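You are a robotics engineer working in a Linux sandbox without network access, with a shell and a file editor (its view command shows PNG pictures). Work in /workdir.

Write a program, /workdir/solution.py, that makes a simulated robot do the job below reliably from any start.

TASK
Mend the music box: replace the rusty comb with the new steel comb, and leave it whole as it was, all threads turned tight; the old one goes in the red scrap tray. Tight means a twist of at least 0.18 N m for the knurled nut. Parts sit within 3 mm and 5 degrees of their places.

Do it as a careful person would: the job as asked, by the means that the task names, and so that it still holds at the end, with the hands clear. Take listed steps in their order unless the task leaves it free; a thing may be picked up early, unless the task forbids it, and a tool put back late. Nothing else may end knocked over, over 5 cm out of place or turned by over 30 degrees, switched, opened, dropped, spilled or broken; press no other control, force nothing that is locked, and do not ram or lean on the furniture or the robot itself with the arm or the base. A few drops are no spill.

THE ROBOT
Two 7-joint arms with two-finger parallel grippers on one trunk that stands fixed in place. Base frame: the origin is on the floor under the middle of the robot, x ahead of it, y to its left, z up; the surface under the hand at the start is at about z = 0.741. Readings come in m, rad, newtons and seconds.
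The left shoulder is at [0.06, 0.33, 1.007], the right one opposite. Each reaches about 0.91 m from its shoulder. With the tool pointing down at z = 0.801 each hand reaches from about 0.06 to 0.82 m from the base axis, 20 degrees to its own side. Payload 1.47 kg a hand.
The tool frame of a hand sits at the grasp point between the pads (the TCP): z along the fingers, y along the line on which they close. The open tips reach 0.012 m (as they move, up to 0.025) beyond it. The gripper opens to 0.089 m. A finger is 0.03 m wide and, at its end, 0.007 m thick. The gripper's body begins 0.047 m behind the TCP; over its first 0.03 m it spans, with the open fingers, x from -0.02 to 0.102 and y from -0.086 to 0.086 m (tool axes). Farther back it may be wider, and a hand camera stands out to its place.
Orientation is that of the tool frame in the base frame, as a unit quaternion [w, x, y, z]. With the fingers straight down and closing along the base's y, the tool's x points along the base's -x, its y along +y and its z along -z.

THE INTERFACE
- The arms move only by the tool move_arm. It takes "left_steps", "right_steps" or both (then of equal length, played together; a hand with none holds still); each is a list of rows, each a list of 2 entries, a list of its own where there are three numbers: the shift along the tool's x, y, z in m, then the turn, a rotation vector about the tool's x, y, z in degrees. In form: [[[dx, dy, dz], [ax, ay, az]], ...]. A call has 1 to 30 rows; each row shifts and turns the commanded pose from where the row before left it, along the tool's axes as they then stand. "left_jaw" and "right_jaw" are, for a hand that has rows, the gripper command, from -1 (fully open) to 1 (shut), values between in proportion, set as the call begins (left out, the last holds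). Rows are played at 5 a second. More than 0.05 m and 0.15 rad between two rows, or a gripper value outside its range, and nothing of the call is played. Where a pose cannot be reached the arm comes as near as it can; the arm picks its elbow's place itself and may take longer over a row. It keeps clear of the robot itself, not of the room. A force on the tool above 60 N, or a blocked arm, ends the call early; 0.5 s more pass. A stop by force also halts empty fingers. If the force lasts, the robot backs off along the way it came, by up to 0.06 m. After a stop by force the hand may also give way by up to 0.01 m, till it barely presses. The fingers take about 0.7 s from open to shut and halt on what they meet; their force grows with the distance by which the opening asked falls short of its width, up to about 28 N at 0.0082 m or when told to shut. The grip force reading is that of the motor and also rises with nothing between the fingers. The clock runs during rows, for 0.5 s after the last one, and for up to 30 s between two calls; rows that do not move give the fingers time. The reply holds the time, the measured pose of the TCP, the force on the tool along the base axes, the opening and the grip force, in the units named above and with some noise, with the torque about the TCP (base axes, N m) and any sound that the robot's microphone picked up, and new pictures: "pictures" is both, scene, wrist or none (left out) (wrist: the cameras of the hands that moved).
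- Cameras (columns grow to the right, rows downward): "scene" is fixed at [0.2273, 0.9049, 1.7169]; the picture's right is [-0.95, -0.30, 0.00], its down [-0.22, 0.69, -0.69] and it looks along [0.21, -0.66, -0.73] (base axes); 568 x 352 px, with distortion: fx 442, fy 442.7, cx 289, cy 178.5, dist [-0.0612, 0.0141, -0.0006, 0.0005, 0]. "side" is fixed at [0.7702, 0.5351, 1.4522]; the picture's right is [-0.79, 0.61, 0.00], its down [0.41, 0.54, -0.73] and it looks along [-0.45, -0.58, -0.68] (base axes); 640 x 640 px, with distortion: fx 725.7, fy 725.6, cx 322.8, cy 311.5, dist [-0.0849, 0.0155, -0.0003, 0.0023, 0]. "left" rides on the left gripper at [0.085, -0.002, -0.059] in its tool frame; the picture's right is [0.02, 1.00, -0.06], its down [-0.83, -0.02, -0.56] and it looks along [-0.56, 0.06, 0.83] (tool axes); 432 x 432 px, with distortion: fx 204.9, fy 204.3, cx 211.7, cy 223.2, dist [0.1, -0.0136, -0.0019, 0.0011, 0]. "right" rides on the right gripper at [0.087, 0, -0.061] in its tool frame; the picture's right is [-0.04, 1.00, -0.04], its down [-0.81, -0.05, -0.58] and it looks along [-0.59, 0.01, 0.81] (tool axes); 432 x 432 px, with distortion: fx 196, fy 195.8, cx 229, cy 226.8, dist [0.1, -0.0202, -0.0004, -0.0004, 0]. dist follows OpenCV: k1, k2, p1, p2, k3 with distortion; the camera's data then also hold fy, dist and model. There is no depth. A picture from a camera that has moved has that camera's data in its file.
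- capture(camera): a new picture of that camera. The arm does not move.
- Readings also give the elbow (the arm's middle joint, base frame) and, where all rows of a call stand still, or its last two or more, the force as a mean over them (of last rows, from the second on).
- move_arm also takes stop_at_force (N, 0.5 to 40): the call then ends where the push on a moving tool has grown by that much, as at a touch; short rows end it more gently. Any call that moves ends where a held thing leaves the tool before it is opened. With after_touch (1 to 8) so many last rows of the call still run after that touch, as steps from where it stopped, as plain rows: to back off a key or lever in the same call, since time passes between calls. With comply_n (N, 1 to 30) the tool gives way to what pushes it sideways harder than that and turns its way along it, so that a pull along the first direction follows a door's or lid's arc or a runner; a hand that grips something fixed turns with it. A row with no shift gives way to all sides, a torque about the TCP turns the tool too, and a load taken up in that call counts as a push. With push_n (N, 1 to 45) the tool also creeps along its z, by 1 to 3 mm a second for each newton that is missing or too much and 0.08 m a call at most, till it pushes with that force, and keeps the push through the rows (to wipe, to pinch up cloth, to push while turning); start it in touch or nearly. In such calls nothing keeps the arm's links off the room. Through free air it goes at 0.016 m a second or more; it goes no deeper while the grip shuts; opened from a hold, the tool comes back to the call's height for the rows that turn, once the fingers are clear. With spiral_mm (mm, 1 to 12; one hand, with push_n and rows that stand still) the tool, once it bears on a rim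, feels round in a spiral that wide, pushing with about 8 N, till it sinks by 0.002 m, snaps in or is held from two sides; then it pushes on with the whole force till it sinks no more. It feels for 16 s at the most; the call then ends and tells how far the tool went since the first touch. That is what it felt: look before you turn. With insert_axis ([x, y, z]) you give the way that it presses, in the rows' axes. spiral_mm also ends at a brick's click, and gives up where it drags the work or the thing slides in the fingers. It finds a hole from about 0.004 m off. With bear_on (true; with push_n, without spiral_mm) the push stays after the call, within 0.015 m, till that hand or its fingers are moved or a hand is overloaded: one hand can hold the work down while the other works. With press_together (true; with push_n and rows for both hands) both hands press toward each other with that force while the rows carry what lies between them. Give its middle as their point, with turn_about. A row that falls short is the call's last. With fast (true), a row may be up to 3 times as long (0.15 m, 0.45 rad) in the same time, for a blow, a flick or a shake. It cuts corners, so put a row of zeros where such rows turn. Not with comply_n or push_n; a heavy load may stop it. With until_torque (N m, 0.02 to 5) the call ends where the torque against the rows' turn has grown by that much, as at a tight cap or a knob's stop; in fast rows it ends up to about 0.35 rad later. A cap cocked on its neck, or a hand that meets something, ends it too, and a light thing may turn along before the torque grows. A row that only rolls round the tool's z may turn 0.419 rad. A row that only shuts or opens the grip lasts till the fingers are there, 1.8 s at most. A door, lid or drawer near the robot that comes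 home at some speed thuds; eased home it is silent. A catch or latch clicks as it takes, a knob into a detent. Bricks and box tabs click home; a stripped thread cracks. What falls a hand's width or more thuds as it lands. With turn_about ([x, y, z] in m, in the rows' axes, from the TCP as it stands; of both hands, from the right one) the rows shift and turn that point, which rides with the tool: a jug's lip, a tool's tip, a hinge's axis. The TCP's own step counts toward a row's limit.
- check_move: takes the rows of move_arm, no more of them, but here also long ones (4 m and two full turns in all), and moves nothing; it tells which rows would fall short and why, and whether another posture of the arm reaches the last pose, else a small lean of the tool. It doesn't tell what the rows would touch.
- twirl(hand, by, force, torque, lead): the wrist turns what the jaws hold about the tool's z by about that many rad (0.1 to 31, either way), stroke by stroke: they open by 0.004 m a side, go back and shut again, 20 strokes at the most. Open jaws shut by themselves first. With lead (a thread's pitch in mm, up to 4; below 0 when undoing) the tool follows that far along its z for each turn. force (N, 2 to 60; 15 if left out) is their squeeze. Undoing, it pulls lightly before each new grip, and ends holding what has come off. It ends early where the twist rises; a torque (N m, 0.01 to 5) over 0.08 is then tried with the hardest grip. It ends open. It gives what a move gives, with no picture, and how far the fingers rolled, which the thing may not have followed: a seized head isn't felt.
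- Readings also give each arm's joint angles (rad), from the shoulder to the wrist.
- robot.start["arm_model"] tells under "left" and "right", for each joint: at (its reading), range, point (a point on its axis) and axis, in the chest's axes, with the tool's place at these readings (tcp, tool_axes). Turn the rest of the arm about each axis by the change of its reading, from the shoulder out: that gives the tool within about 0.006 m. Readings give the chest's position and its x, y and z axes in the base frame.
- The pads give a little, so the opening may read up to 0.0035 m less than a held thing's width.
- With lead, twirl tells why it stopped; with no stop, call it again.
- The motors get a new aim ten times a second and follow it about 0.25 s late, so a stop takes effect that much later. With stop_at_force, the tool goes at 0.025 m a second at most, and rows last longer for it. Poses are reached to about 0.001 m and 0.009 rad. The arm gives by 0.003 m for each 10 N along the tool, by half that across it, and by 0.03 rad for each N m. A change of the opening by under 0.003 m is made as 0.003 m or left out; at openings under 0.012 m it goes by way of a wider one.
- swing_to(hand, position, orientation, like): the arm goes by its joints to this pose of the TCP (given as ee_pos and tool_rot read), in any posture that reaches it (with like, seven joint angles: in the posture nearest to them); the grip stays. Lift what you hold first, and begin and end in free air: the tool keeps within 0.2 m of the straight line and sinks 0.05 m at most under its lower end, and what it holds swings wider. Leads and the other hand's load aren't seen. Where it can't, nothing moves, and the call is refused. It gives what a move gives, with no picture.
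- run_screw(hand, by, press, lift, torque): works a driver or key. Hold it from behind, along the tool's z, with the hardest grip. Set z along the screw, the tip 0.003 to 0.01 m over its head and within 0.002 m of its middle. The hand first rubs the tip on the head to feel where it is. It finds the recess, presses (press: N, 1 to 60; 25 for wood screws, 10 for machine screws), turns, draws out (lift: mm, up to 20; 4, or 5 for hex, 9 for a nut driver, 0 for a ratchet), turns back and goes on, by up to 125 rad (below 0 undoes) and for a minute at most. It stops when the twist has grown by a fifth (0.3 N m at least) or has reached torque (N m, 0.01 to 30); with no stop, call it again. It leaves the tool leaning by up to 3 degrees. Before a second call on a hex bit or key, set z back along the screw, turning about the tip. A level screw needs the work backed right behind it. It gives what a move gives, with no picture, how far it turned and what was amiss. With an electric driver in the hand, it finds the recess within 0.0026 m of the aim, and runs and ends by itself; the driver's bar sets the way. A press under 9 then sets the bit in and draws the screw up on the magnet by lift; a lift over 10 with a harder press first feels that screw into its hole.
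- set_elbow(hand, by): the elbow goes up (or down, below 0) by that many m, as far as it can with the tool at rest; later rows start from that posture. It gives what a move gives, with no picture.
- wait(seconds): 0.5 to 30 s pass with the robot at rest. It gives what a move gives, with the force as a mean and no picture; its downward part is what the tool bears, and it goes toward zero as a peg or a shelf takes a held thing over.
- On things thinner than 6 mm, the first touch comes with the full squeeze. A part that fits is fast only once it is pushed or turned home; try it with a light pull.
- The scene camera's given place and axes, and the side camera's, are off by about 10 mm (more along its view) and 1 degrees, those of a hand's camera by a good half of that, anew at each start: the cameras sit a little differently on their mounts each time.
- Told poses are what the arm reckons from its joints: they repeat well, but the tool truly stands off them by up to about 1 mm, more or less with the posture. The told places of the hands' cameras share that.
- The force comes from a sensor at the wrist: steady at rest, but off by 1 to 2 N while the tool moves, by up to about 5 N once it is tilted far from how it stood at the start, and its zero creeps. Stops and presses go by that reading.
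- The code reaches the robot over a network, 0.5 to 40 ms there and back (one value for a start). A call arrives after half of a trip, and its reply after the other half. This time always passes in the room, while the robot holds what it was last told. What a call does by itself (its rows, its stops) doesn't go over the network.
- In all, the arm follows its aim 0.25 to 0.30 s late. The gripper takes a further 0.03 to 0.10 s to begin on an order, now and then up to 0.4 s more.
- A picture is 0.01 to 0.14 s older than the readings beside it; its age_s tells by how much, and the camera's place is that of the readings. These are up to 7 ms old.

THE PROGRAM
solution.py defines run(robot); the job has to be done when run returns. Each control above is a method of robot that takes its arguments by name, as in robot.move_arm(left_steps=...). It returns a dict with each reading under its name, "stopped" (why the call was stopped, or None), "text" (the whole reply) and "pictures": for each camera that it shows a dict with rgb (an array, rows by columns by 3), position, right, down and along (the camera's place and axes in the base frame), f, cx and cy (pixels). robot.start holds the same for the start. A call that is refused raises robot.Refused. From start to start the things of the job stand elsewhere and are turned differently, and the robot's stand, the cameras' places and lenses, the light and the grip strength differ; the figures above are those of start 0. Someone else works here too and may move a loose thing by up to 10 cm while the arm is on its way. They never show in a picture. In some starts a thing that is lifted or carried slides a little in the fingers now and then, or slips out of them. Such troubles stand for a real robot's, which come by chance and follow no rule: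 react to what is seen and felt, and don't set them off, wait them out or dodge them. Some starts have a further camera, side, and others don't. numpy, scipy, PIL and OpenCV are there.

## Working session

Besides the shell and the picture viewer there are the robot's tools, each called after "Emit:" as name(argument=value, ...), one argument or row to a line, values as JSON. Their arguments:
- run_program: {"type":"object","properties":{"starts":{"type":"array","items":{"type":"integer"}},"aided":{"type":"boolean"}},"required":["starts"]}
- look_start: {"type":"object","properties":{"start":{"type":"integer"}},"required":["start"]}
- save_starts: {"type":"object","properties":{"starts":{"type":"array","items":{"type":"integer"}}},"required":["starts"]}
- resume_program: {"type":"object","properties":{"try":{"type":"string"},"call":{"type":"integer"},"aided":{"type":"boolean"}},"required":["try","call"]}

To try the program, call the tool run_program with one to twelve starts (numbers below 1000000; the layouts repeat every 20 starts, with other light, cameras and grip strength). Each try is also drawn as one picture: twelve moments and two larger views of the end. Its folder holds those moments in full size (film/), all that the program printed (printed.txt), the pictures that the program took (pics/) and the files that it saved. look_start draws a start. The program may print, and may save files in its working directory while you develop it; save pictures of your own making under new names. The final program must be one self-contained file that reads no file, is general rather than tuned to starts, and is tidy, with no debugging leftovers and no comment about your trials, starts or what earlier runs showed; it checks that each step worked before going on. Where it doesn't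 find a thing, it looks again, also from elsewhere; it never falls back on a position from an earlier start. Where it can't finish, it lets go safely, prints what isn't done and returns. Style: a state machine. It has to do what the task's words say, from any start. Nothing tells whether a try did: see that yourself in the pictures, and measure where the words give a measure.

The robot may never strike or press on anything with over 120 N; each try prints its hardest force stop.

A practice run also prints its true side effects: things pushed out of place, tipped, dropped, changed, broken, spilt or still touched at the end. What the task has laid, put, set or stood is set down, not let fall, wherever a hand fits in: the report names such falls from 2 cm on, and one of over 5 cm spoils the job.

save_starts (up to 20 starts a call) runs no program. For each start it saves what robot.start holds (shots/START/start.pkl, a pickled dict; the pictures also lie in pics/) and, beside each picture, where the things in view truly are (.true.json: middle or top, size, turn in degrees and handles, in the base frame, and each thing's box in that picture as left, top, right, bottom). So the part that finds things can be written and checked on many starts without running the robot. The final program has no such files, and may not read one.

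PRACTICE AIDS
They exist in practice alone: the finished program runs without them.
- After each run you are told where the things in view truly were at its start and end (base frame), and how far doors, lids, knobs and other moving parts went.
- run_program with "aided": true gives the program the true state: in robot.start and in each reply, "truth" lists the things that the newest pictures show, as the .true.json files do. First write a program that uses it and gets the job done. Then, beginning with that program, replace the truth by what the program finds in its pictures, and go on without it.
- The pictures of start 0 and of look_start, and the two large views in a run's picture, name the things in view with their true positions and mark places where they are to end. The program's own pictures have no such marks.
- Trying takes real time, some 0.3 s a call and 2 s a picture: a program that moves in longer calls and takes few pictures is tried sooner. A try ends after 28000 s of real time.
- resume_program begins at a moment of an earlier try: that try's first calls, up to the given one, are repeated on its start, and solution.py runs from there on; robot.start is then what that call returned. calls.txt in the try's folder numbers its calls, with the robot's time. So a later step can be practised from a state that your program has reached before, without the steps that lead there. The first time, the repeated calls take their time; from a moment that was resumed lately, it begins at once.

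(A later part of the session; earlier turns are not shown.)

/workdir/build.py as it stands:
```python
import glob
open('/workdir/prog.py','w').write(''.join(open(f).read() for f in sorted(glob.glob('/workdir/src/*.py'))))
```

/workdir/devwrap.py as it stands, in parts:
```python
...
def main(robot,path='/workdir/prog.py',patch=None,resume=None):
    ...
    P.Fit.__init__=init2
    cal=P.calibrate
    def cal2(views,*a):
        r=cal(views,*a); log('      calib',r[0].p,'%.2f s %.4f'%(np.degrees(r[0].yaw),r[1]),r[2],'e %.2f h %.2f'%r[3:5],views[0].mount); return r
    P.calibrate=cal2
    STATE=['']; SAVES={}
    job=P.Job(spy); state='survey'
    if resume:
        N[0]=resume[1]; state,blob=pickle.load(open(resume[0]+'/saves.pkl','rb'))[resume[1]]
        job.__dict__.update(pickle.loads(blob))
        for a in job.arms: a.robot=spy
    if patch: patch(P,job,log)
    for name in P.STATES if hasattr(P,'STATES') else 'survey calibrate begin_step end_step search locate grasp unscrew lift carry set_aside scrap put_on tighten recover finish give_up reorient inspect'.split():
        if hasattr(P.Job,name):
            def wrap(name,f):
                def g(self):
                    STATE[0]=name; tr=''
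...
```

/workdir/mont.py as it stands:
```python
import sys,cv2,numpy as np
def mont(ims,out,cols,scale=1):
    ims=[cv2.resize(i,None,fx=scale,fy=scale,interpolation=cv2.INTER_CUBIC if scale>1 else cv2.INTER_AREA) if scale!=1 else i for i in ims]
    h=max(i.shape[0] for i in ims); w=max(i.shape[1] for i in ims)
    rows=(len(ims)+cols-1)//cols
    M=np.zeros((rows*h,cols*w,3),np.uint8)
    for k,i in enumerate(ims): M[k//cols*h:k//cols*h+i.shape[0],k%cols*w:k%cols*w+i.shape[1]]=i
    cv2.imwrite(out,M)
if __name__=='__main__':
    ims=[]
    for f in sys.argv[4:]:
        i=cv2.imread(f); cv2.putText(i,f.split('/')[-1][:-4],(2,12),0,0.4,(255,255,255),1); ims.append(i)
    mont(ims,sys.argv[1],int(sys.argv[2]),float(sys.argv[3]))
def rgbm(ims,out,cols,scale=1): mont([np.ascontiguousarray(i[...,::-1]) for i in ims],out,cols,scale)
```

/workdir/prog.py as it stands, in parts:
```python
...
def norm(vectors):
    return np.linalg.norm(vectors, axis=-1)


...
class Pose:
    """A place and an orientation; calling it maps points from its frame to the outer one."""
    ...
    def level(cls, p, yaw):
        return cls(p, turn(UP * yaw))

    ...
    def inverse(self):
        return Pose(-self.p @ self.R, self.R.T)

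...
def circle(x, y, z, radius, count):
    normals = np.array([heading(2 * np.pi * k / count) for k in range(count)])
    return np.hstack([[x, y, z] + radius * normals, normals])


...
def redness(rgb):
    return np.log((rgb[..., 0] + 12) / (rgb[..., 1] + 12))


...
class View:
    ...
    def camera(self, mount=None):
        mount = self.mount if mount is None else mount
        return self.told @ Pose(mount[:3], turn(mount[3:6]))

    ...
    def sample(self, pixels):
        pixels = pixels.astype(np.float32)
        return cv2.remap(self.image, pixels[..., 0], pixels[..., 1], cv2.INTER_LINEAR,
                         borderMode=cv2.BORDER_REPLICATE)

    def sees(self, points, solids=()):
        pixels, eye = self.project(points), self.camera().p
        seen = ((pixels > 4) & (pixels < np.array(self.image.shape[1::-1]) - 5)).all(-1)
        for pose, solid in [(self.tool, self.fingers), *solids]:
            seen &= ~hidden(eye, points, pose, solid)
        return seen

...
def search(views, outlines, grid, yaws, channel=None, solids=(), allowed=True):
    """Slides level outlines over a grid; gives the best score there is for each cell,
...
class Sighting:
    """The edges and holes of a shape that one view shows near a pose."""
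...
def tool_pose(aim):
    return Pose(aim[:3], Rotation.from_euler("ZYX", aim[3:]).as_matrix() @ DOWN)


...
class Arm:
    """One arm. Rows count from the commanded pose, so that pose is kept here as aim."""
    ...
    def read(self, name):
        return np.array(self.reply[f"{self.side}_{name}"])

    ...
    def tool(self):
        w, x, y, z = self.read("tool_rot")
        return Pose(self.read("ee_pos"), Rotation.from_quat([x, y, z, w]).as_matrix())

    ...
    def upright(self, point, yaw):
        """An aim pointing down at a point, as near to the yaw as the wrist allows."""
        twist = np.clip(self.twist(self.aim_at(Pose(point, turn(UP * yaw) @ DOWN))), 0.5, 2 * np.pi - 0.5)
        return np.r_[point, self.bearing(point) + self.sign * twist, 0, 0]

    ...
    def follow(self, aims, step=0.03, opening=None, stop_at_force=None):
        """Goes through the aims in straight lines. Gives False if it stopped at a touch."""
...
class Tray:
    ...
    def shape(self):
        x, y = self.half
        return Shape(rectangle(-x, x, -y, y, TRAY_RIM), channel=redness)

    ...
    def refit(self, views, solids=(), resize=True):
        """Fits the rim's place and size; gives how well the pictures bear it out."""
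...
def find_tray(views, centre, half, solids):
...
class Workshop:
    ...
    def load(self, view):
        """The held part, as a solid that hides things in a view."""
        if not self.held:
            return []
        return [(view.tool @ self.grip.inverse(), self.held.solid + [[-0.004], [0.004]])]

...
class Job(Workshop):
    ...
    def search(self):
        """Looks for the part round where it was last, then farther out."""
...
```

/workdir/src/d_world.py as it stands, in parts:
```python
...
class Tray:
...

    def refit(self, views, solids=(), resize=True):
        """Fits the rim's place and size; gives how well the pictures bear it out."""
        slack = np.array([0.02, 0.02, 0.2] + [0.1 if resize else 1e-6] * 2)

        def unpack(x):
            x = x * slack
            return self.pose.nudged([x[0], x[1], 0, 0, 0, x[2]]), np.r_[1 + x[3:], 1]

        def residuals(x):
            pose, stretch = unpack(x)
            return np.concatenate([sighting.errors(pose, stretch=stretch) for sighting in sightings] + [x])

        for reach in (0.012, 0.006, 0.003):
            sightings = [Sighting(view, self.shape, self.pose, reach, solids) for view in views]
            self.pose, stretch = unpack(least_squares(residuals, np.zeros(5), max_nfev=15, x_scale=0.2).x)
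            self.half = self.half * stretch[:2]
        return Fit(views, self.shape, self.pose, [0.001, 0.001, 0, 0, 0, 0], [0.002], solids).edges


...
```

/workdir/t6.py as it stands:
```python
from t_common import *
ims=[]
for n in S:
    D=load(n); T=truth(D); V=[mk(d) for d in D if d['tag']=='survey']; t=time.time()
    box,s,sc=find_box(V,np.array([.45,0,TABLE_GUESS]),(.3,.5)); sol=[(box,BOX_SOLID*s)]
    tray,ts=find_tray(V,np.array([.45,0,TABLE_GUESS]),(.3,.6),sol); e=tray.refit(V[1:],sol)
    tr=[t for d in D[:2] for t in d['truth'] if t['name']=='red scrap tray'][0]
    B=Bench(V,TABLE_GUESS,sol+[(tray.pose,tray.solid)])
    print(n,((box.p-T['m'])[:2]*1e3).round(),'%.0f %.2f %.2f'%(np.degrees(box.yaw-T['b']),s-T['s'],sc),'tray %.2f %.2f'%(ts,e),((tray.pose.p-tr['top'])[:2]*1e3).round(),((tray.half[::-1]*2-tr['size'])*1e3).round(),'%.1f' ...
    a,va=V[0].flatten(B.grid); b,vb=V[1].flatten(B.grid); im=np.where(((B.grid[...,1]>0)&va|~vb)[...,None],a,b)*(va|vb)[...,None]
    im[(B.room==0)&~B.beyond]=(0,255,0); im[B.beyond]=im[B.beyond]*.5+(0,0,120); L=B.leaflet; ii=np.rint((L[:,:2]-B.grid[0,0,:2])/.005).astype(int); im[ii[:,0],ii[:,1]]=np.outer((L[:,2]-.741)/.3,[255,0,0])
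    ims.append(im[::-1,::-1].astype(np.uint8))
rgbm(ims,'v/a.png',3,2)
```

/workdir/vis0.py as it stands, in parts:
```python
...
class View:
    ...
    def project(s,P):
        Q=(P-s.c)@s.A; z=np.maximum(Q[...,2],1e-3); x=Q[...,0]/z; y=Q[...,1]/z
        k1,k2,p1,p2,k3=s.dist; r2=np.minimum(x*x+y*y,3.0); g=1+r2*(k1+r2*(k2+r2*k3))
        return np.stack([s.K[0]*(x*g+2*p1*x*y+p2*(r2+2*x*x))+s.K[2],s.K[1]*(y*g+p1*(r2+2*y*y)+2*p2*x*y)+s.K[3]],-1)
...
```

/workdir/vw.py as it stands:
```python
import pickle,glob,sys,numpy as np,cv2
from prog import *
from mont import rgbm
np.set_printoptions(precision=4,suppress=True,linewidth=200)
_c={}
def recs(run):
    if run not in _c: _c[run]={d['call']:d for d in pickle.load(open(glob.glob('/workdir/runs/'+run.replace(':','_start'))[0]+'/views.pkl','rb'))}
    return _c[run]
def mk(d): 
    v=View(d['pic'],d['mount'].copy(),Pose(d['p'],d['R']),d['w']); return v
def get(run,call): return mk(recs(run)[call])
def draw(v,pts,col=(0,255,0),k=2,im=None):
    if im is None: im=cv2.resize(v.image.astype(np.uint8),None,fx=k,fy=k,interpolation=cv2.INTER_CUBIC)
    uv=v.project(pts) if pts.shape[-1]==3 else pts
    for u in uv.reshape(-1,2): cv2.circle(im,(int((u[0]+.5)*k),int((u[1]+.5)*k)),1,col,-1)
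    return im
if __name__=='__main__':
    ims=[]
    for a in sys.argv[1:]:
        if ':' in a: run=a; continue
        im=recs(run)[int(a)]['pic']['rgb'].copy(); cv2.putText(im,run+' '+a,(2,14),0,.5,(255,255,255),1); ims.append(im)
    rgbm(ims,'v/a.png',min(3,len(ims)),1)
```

View /workdir/v/a.png

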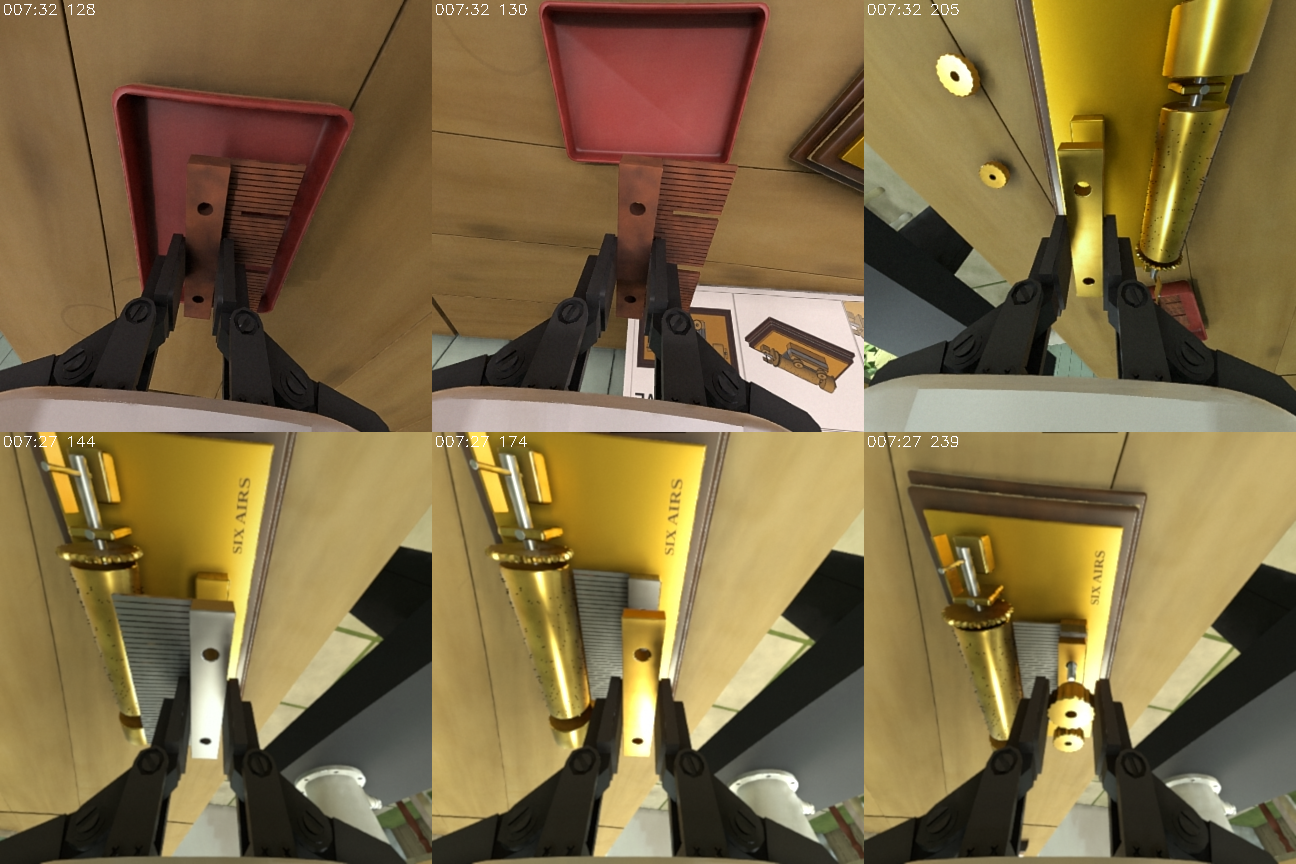

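```bash
cd /workdir && cat > t8.py <<'EOF'
from vw import *
import sys; sys.modules['prog']=sys.modules['prog']
ims=[]
for run,call in (('007:32',128),('007:0',108),('007:27',114)):
    S=pickle.load(open('runs/'+run.replace(':','_start')+'/saves.pkl','rb'))
    k=max(c for c in S if c<call); J=pickle.loads(S[k][1]); tray=J['tray']; print(tray.pose.p,tray.half,J['scale'])
    print([(t.get('centre'),t['size']) for t in recs(run)[call]['truth'] if 'tray' in t['name']])
    v=get(run,call); im=draw(v,tray.pose(tray.shape.outline[:,:3])); ims.append(im[100:700,150:750])
rgbm(ims,'v/a.png',3,.8)
EOF
python3 t8.py; cat > solution.py <<'EOF'
import sys; sys.path.insert(0,'/workdir')
from prog import *
import re
def run(robot):
    for side in ('left','right'):
        a=Arm(robot,side); o=Arm(robot,'right' if side=='left' else 'left'); 
        if side=='left':
            o.follow([o.upright([0.3,0.42*o.sign,1.04],0.6*o.sign)]); keep=(a,o)
        else:
            o,a=keep; o.follow([o.upright([0.3,0.42*o.sign,1.04],0.6*o.sign)])
        for z in (0.77,0.86,0.92,1.0):
            out=[]
            for x in (0.2,0.3,0.4,0.5,0.6):
                path=[a.aim,a.upright([x,0.2*a.sign,z],a.sign*1.0)]+[a.upright([x,y*a.sign,z],a.sign*1.0) for y in np.arange(0.1,-0.36,-0.02)]
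                P=[tool_pose(q) for q in path]; M=[p.inverse()@q for p,q in zip(P,P[1:])]
                r=robot.check_move(**{side+'_steps':[[m.p.tolist(),Rotation.from_matrix(m.R).as_rotvec(degrees=True).tolist()] for m in M]})
                m=re.search(r'rows? (\d+)',r['text']); w=re.search(r'row \d+: ([^;(]*)',r['text'])
                out.append('%.2f %s'%(path[int(m.group(1))][1]*a.sign,w.group(1)[:9] if w else '') if m else '-')
            print(side[0],z,'|'.join(out))
EOF
```

```text
[ 0.5527 -0.1572  0.7402] [0.0482 0.0778] 1.032752584797558
[(None, [0.145, 0.099]), ([0.549, -0.157, 0.749], [0.155, 0.109, 0.021])]
[ 0.4419 -0.2667  0.7412] [0.0566 0.0725] 1.0614377111009003
[(None, [0.14, 0.103]), ([0.442, -0.266, 0.751], [0.149, 0.113, 0.021])]
[ 0.5503 -0.1939  0.74  ] [0.0509 0.0836] 1.0363907374230985
[(None, [0.158, 0.093]), ([0.55, -0.194, 0.75], [0.169, 0.102, 0.02])]
```

View /workdir/v/a.png

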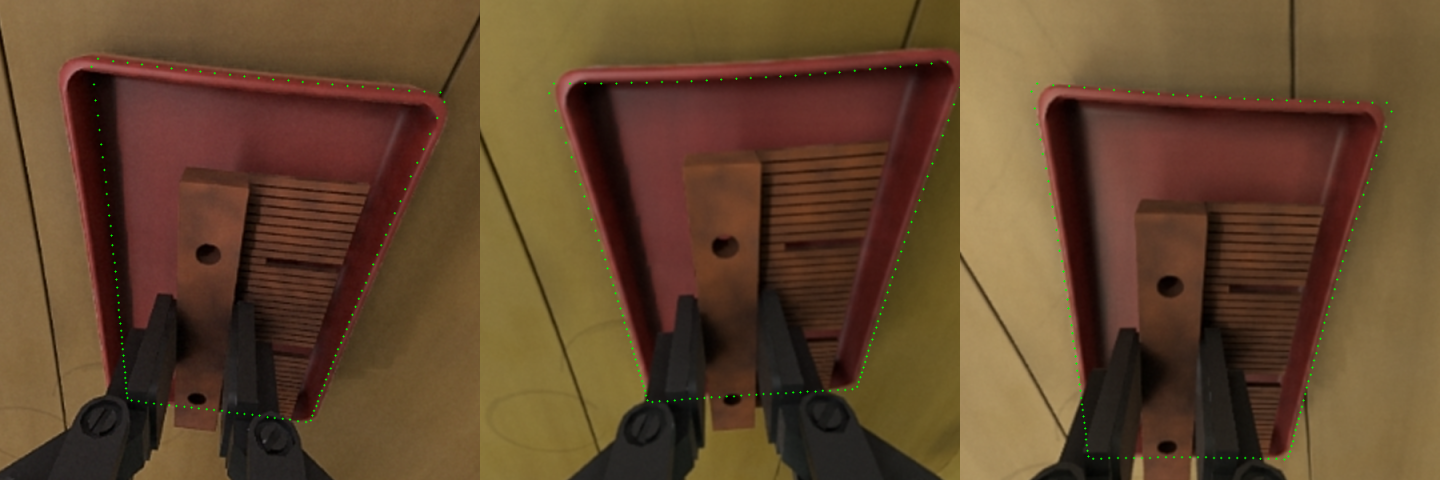

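Emit:
run_program(
  starts=[0],
  aided=true,
)

```text
start 0: the program ran to its end; ended at 7 s after 42 calls; force stops 0; side effects: none; picture: runs/009_start0/film.png
truly, at the start (base frame, m): cylinder music box middle [0.435, 0.052, 0.787], turned -74.0 degrees; steel comb middle [0.318, 0.243, 0.747], turned -75.0 degrees; brass clamp bar middle [0.405, 0.044, 0.815], turned -74.0 degrees; knurled nut middle [0.395, 0.078, 0.829], turned 66.0 degrees; knurled nut middle [0.415, 0.009, 0.83], turned -101.0 degrees; rusty comb middle [0.421, 0.048, 0.803], turned -74.0 degrees; red scrap tray top [0.442, -0.266, 0.745], turned -87.0 degrees; red scrap tray middle [0.442, -0.266, 0.751], turned -87.0 degrees; leaflet middle [0.713, -0.015, 0.87], turned -103.0 degrees
truly, at the end (base frame, m): cylinder music box middle [0.435, 0.052, 0.787], turned -74.0 degrees; steel comb middle [0.318, 0.243, 0.747], turned -75.0 degrees; brass clamp bar middle [0.405, 0.044, 0.815], turned -74.0 degrees; knurled nut middle [0.395, 0.078, 0.829], turned 66.0 degrees; knurled nut middle [0.415, 0.009, 0.83], turned -101.0 degrees; rusty comb middle [0.421, 0.048, 0.803], turned -74.0 degrees; red scrap tray top [0.442, -0.266, 0.745], turned -87.0 degrees; red scrap tray middle [0.442, -0.266, 0.751], turned -87.0 degrees; grooved post middle [0.321, -0.787, 0.783], turned -91.0 degrees
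l 0.77 -0.10 joint 1 a|-0.34 the arm w|-0.32 the arm i|-0.26 the arm i|-0.16 the arm i
l 0.86 -0.32 the arm w|-0.34 the arm w|-0.32 the arm i|-0.26 the arm i|-0.16 the arm i
l 0.92 -0.24 the arm w|-0.34 the arm w|-0.30 the arm i|-0.24 the arm i|-0.14 the arm i
l 1.0 -0.34 the arm i|-0.32 the arm i|-0.28 the arm i|-0.20 the arm i|-0.10 the arm i
r 0.77 -0.10 joint 1 a|-0.34 the arm w|-0.32 the arm i|-0.26 the arm i|-0.16 the arm i
r 0.86 -0.32 the arm w|-0.34 the arm w|-0.32 the arm i|-0.24 the arm i|-0.16 the arm i
r 0.92 -0.24 the arm w|-0.34 the arm w|-0.30 the arm i|-0.24 the arm i|-0.14 the arm i
r 1.0 -0.34 the arm i|-0.32 the arm i|-0.28 the arm i|-0.20 the arm i|-0.10 the arm i
```

```bash
cd /workdir && python3 - <<'EOF'
s=open('src/b_vision.py').read()
s=s.replace("return np.log((rgb[..., 0] + 12) / (rgb[..., 1] + 12))","return np.sqrt(np.maximum(rgb[..., 0] - 1.4 * rgb[..., 1], 0) + 10) / 4")
open('src/b_vision.py','w').write(s)
EOF
python3 build.py; python3 t6.py | cut -d' ' -f1,6- | sed 's/.*tray//' | tr '\n' ';'; cat > t8.py <<'EOF'
from vw import *
for run in ('007:32','007:0','007:27'):
    R=recs(run)
    for c,d in R.items():
        if d['state'] not in('scrap','begin_step'): continue
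        T=[t for t in d['truth'] if 'tray' in t['name'] and 'centre' in t]
        if not T or norm(d['p'][:2]-T[0]['centre'][:2])>0.08: continue
        v=mk(d); c0=np.array(T[0]['centre']); z0=T[0]['foot_top_z'][0]
        tray,sc=find_tray([v],np.r_[c0[:2],z0],.25,[]); e=tray.refit([v])
        print(run,c,'%.2f %.2f'%(sc,e),((tray.pose.p-c0)[:2]*1e3).round(),((tray.half[::-1]*2-T[0]['size'][:2])*1e3).round())
EOF
python3 t8.py; cat > solution.py <<'EOF'
import sys; sys.path.insert(0,'/workdir')
from prog import *
def run(robot):
    a=Arm(robot,'right'); o=Arm(robot,'left')
    print([j['range'] for j in robot.start['arm_model']['right']['joints']] if 'joints' in robot.start['arm_model']['right'] else robot.start['arm_model']['right'].get('range'))
    o.follow([o.upright([0.3,0.42,1.04],0.6)])
    def go(p,yaw):
        try: a.follow([a.upright(p,yaw)],step=0.012); s=''
        except Setback as e: s='SHORT'
        print(a.tool.p,a.read('joint angles'),a.read('elbow'),s)
    go([.43,-.268,.775],-1.5); go([.5017,-.2724,.9009],-.16); go([.41,.074,.906],-.6)
    m=tool_pose(a.aim).inverse()@tool_pose(a.upright([.37,.22,.907],-.6))
    r=robot.check_move(right_steps=[[(m.p/4).tolist(),[0,0,0]]]*4); print({k:v for k,v in r.items() if k!='pictures'})
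    go([.37,.22,.907],-.6)
    m=tool_pose(a.aim).inverse()@tool_pose(a.upright([.37,.5,.907],-.6))
    r=robot.check_move(right_steps=[[(m.p/4).tolist(),[0,0,0]]]*4); print(r['text'])
EOF
```

```text
 0.65 0.75 [10.  1.] [12.  2.] 1.0; 0.84 0.85 [ -7. -11.] [16. 18.] 0.9; 0.83 0.85 [0. 2.] [9. 9.] 0.9; 0.83 0.86 [-8.  4.] [4. 9.] 0.9; 0.81 0.86 [-11.   4.] [4. 8.] 1.0; 0.81 0.86 [-9.  0.] [ 9. 14.] 0.9; 0.77 0.87 [-12.  -2.] [11. 14.] 0.9; 0.83 0.85 [-7. -4.] [14. 19.] 0.9; 0.77 0.85 [ -8. -13.] [ 7. 14.] 1.0; 0.69 0.77 [-10. -12.] [14. -1.] 1.0; 0.73 0.82 [-5.  5.] [ 7. 13.] 1.0; 0.84 0.85 [-6.  6.] [ 8. 13.] 0.9;007:32 112 0.80 0.81 [ 6. -0.] [ 2. -9.]
007:32 128 0.58 0.77 [-0.  6.] [-11.   1.]
007:32 130 0.70 0.60 [ 2. -0.] [  2. -18.]
007:32 132 0.58 0.66 [ 6. -0.] [  2. -11.]
007:32 134 0.63 0.62 [ 1. -5.] [-22.   2.]
007:32 136 0.68 0.81 [ 1. -0.] [1. 1.]
007:32 140 0.58 0.78 [-0.  7.] [-12.   1.]
007:32 144 0.61 0.83 [-1. -1.] [3. 1.]
007:32 146 0.77 0.79 [ 6. -0.] [  2. -10.]
007:0 93 0.70 0.79 [6. 1.] [ -2. -12.]
007:0 108 0.53 0.78 [-0.  3.] [-4. -2.]
007:0 112 0.50 0.82 [-0.  2.] [-2. -1.]
007:0 114 0.61 0.79 [6. 0.] [ -1. -12.]
007:27 98 0.74 0.84 [0. 0.] [-2. -1.]
007:27 114 0.58 0.72 [ 2. 12.] [-26.  -1.]
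007:27 118 0.52 0.71 [1. 9.] [-20.  -1.]
007:27 120 0.74 0.84 [ 0. -0.] [-2. -0.]
```

Emit:
run_program(
  starts=[0],
  aided=true,
)

```text
start 0: the program ran to its end; ended at 22 s after 7 calls; force stops 0; side effects: none; picture: runs/010_start0/film.png
truly, at the start (base frame, m): cylinder music box middle [0.435, 0.052, 0.787], turned -74.0 degrees; steel comb middle [0.318, 0.243, 0.747], turned -75.0 degrees; brass clamp bar middle [0.405, 0.044, 0.815], turned -74.0 degrees; knurled nut middle [0.395, 0.078, 0.829], turned 66.0 degrees; knurled nut middle [0.415, 0.009, 0.83], turned -101.0 degrees; rusty comb middle [0.421, 0.048, 0.803], turned -74.0 degrees; red scrap tray top [0.442, -0.266, 0.745], turned -87.0 degrees; red scrap tray middle [0.442, -0.266, 0.751], turned -87.0 degrees; leaflet middle [0.713, -0.015, 0.87], turned -103.0 degrees
truly, at the end (base frame, m): cylinder music box middle [0.435, 0.052, 0.787], turned -74.0 degrees; steel comb middle [0.318, 0.243, 0.747], turned -75.0 degrees; brass clamp bar middle [0.405, 0.044, 0.815], turned -74.0 degrees; knurled nut middle [0.395, 0.078, 0.829], turned 66.0 degrees; knurled nut middle [0.415, 0.009, 0.83], turned -101.0 degrees; rusty comb middle [0.421, 0.048, 0.803], turned -74.0 degrees; red scrap tray top [0.442, -0.266, 0.745], turned -87.0 degrees; leaflet middle [0.713, -0.015, 0.87], turned -103.0 degrees
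[[-3.05433, 3.05433], [-2.02458, 2.05949], [-3.05433, 3.05433], [-0.05236, 3.15905], [-3.05433, 3.05433], [-1.65806, 3.10669], [-3.05433, 3.05433]]
[ 0.4299 -0.2682  0.7754] [ 0.827  0.11  -0.641  2.592  0.155  0.469 -1.592] [ 0.1329 -0.2971  1.2941] 
[ 0.5015 -0.2727  0.9019] [ 7.400e-01 -3.000e-03 -6.110e-01  2.243e+00  2.000e-03  8.990e-01
 -2.850e+00] [ 0.1109 -0.3241  1.3001] 
[0.4089 0.0742 0.9078] [ 1.185  0.286 -0.358  1.871  0.115  1.007 -1.768] [ 0.1259 -0.2159  1.2739] 
{'stopped': None, 'text': 'every row is in reach', 'every row is in reach': '', 'truth': [{'name': 'cylinder music box', 'centre': [0.435, 0.052, 0.787], 'size': [0.276, 0.159, 0.092], 'yaw': -74.0, 'tilt': 0, 'foot_top_z': [0.741, 0.833]}, {'name': 'steel comb', 'centre': [0.318, 0.243, 0.747], 'size': [0.117, 0.054, 0.013], 'yaw': -75.0, 'tilt': 0, 'foot_top_z': [0.741, 0.754]}, {'name': 'brass clamp bar', 'centre': [0.405, 0.044, 0.815], 'size': [0.11, 0.019, 0.01], 'yaw': -74.0, 'tilt': 0, 'foot_top_z': [0.81, 0.819]}, {'name': 'knurled nut', 'centre': [0.395, 0.078, 0.829], 'size': [0.028, 0.028, 0.017], 'yaw': 66.0, 'tilt': 0, 'foot_top_z': [0.821, 0.838]}, {'name': 'knurled nut', 'centre': [0.415, 0.009, 0.83], 'size': [0.028, 0.028, 0.017], 'yaw': -101.0, 'tilt': 0, 'foot_top_z': [0.821, 0.838]}, {'name': 'rusty comb', 'centre': [0.421, 0.048, 0.803], 'size': [0.117, 0.054, 0.013], 'yaw': -74.0, 'tilt': 0, 'foot_top_z': [0.797, 0.81]}, {'name': 'red scrap tray', 'top': [0.442, -0.266, 0.745], 'size': [0.14, 0.103], 'yaw': -87.0}, {'name': 'leaflet', 'centre': [0.713, -0.015, 0.87], 'size': [0.411, 0.188, 0.259], 'yaw': -103.0, 'tilt': 0, 'foot_top_z': [0.741, 1.0]}, {'name': 'red scrap tray', 'centre': [0.442, -0.266, 0.751], 'size': [0.149, 0.113, 0.021], 'yaw': -87.0, 'tilt': 0, 'foot_top_z':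 [0.741, 0.762]}]}
[0.3685 0.2197 0.91  ] [ 1.255  0.62  -0.274  1.365  0.171  1.185 -1.583] [ 0.1391 -0.134   1.2158] 
right hand would fall short: row 2, 3, 4 (row 2: the arm is stretched; short by 0.052 m and 0.0 rad; no clear posture reaches the last pose from here)
```

```bash
cd /workdir && cat > t9.py <<'EOF'
from vw import *
ims=[]
for run,c in (('007:32',112),('007:32',128),('007:0',93),('007:27',114)):
    d=recs(run)[c]; v=mk(d)
    T=[t for t in d['truth'] if 'tray' in t['name'] and 'centre' in t]; c0=np.array(T[0]['centre']); z0=T[0]['foot_top_z'][0]
    tray,sc=find_tray([v],np.r_[c0[:2],z0],.25,[]); 
    im=np.dstack([np.clip((redness(v.image)-.7)*130,0,255).astype(np.uint8)]*3)
    draw(v,tray.pose(tray.shape.outline[::2,:3]),(255,0,0),1,im); tray.refit([v]); draw(v,tray.pose(tray.shape.outline[::2,:3]),(0,255,0),1,im); ims.append(im[:330,60:400])
rgbm(ims,'v/a.png',4,1)
EOF
python3 t9.py
```

```text
(no output)
```

View /workdir/v/a.png

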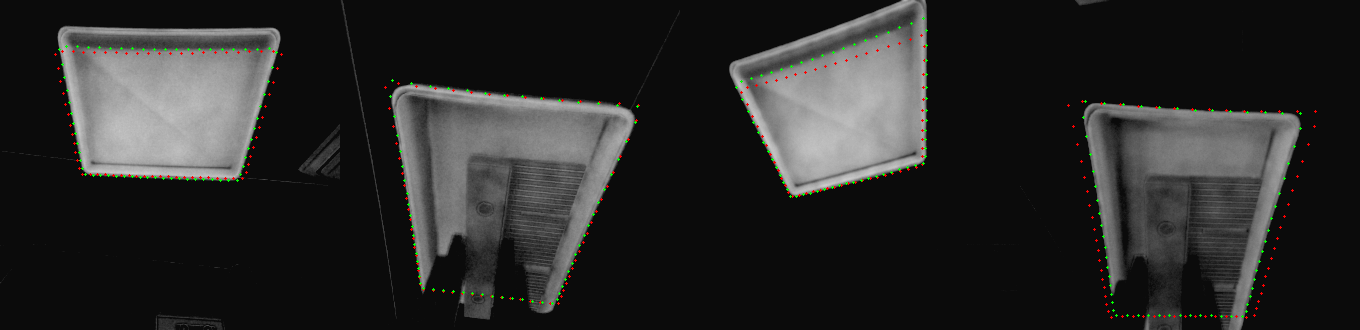

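```bash
cd /workdir && python3 - <<'EOF'
s=open('src/d_world.py').read()
s=s.replace('''    def refit(self, views, solids=(), resize=True):
        """Fits the rim's place and size; gives how well the pictures bear it out."""
        slack = np.array([0.02, 0.02, 0.2] + [0.1 if resize else 1e-6] * 2)
''','''    def refit(self, views, solids=()):
        """Fits the rim's place and size, from the outside in; gives how well the pictures bear it out."""
        slack = np.array([0.02, 0.02, 0.2, 0.1, 0.1])
        self.half = self.half + 0.006
''')
s=s.replace("for reach in (0.012, 0.006, 0.003):\n            sightings = [Sighting(view, self.shape","for reach in (0.02, 0.01, 0.003):\n            sightings = [Sighting(view, self.shape")
open('src/d_world.py','w').write(s)
EOF
python3 build.py; python3 t8.py | tr '\n' ';'; cat > t10.py <<'EOF'
# colour of top faces by truth
from vw import *
from vis0 import load,S
out={}
def add(d,v):
    for t in d.get('truth') or []:
        if t['name'] in('steel comb','rusty comb','brass clamp bar','knurled nut') and t['foot_top_z'][0]<.755:
            s=t['size'][0]/{'steel comb':.11,'rusty comb':.11,'brass clamp bar':.104,'knurled nut':.026}[t['name']]
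            P=Pose.level([*t['centre'][:2],t['foot_top_z'][1]],np.radians(t['yaw']+90))
            if 'comb' in t['name']: P=P@Pose((-.016*s,0,0))
            pts=circle(0,0,0,.008,12)[:,:3] if 'nut' in t['name'] else np.array([[0,y,0] for y in np.linspace(-.024,.024,12)])
            if not v.sees(P(pts)).all() or norm(v.camera().p-P.p)>.33: continue
            c=np.log(np.median(v.sample(v.project(P(pts))[None])[0],0)+12); out.setdefault(t['name'],[]).append([c[0]-c[1],c[1]-c[2],np.exp(c[1])-12])
for run in ('007:32','007:0','007:27'):
    for d in recs(run).values(): add(d,mk(d))
C=pickle.load(open('cal2.pkl','rb'))
print(type(C[21]),len(C[21]))
for n in S:
    m=[x for x in (C[n].values() if isinstance(C[n],dict) else C[n]) if np.shape(x)==(7,)][0]
    for d in load(n):
        if d.get('hand')=='left' and 'pic' in d: add(d,View(d['pic'],m,Pose(d['p'],d['R']),d['w']))
for k,a in out.items(): print(k,len(a),np.percentile(a,[0,10,50,90,100],axis=0).T.round(2).tolist())
EOF
python3 t10.py
```

```text
007:32 112 0.80 0.85 [ 0. -0.] [2. 1.];007:32 128 0.58 0.76 [-0. -1.] [4. 1.];007:32 130 0.70 0.60 [ 0. -0.] [2. 1.];007:32 132 0.58 0.72 [ 0. -0.] [1. 2.];007:32 134 0.63 0.75 [1. 3.] [-6.  2.];007:32 136 0.68 0.81 [ 1. -0.] [1. 1.];007:32 140 0.58 0.78 [-0.  7.] [-12.   1.];007:32 144 0.61 0.83 [-1. -1.] [3. 1.];007:32 146 0.77 0.85 [-0. -0.] [2. 1.];007:0 93 0.70 0.86 [-0.  0.] [-2. -0.];007:0 108 0.53 0.78 [-0.  2.] [-3. -2.];007:0 112 0.50 0.82 [-0.  2.] [-2. -1.];007:0 114 0.61 0.85 [-0.  0.] [-1.  0.];007:27 98 0.74 0.84 [0. 0.] [-2. -1.];007:27 114 0.58 0.76 [1. 7.] [-15.  -1.];007:27 118 0.52 0.84 [0. 1.] [-3. -1.];007:27 120 0.74 0.84 [ 0. -0.] [-2. -0.];<class 'dict'> 4
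knurled nut 222 [[-0.06, -0.0, 0.09, 0.16, 0.28], [0.0, 0.01, 0.63, 0.84, 0.95], [62.57, 106.28, 219.51, 254.84, 255.0]]
brass clamp bar 21 [[-0.05, 0.0, 0.13, 0.2, 0.22], [0.14, 0.22, 0.88, 0.94, 0.95], [79.79, 90.11, 138.94, 254.55, 254.85]]
rusty comb 9 [[0.4, 0.4, 0.44, 0.47, 0.48], [0.27, 0.27, 0.39, 0.41, 0.42], [64.69, 66.85, 76.58, 93.71, 101.03]]
steel comb 145 [[-0.12, -0.08, -0.01, 0.06, 0.11], [-0.01, 0.01, 0.08, 0.15, 0.19], [84.55, 97.19, 120.35, 230.48, 254.83]]
```

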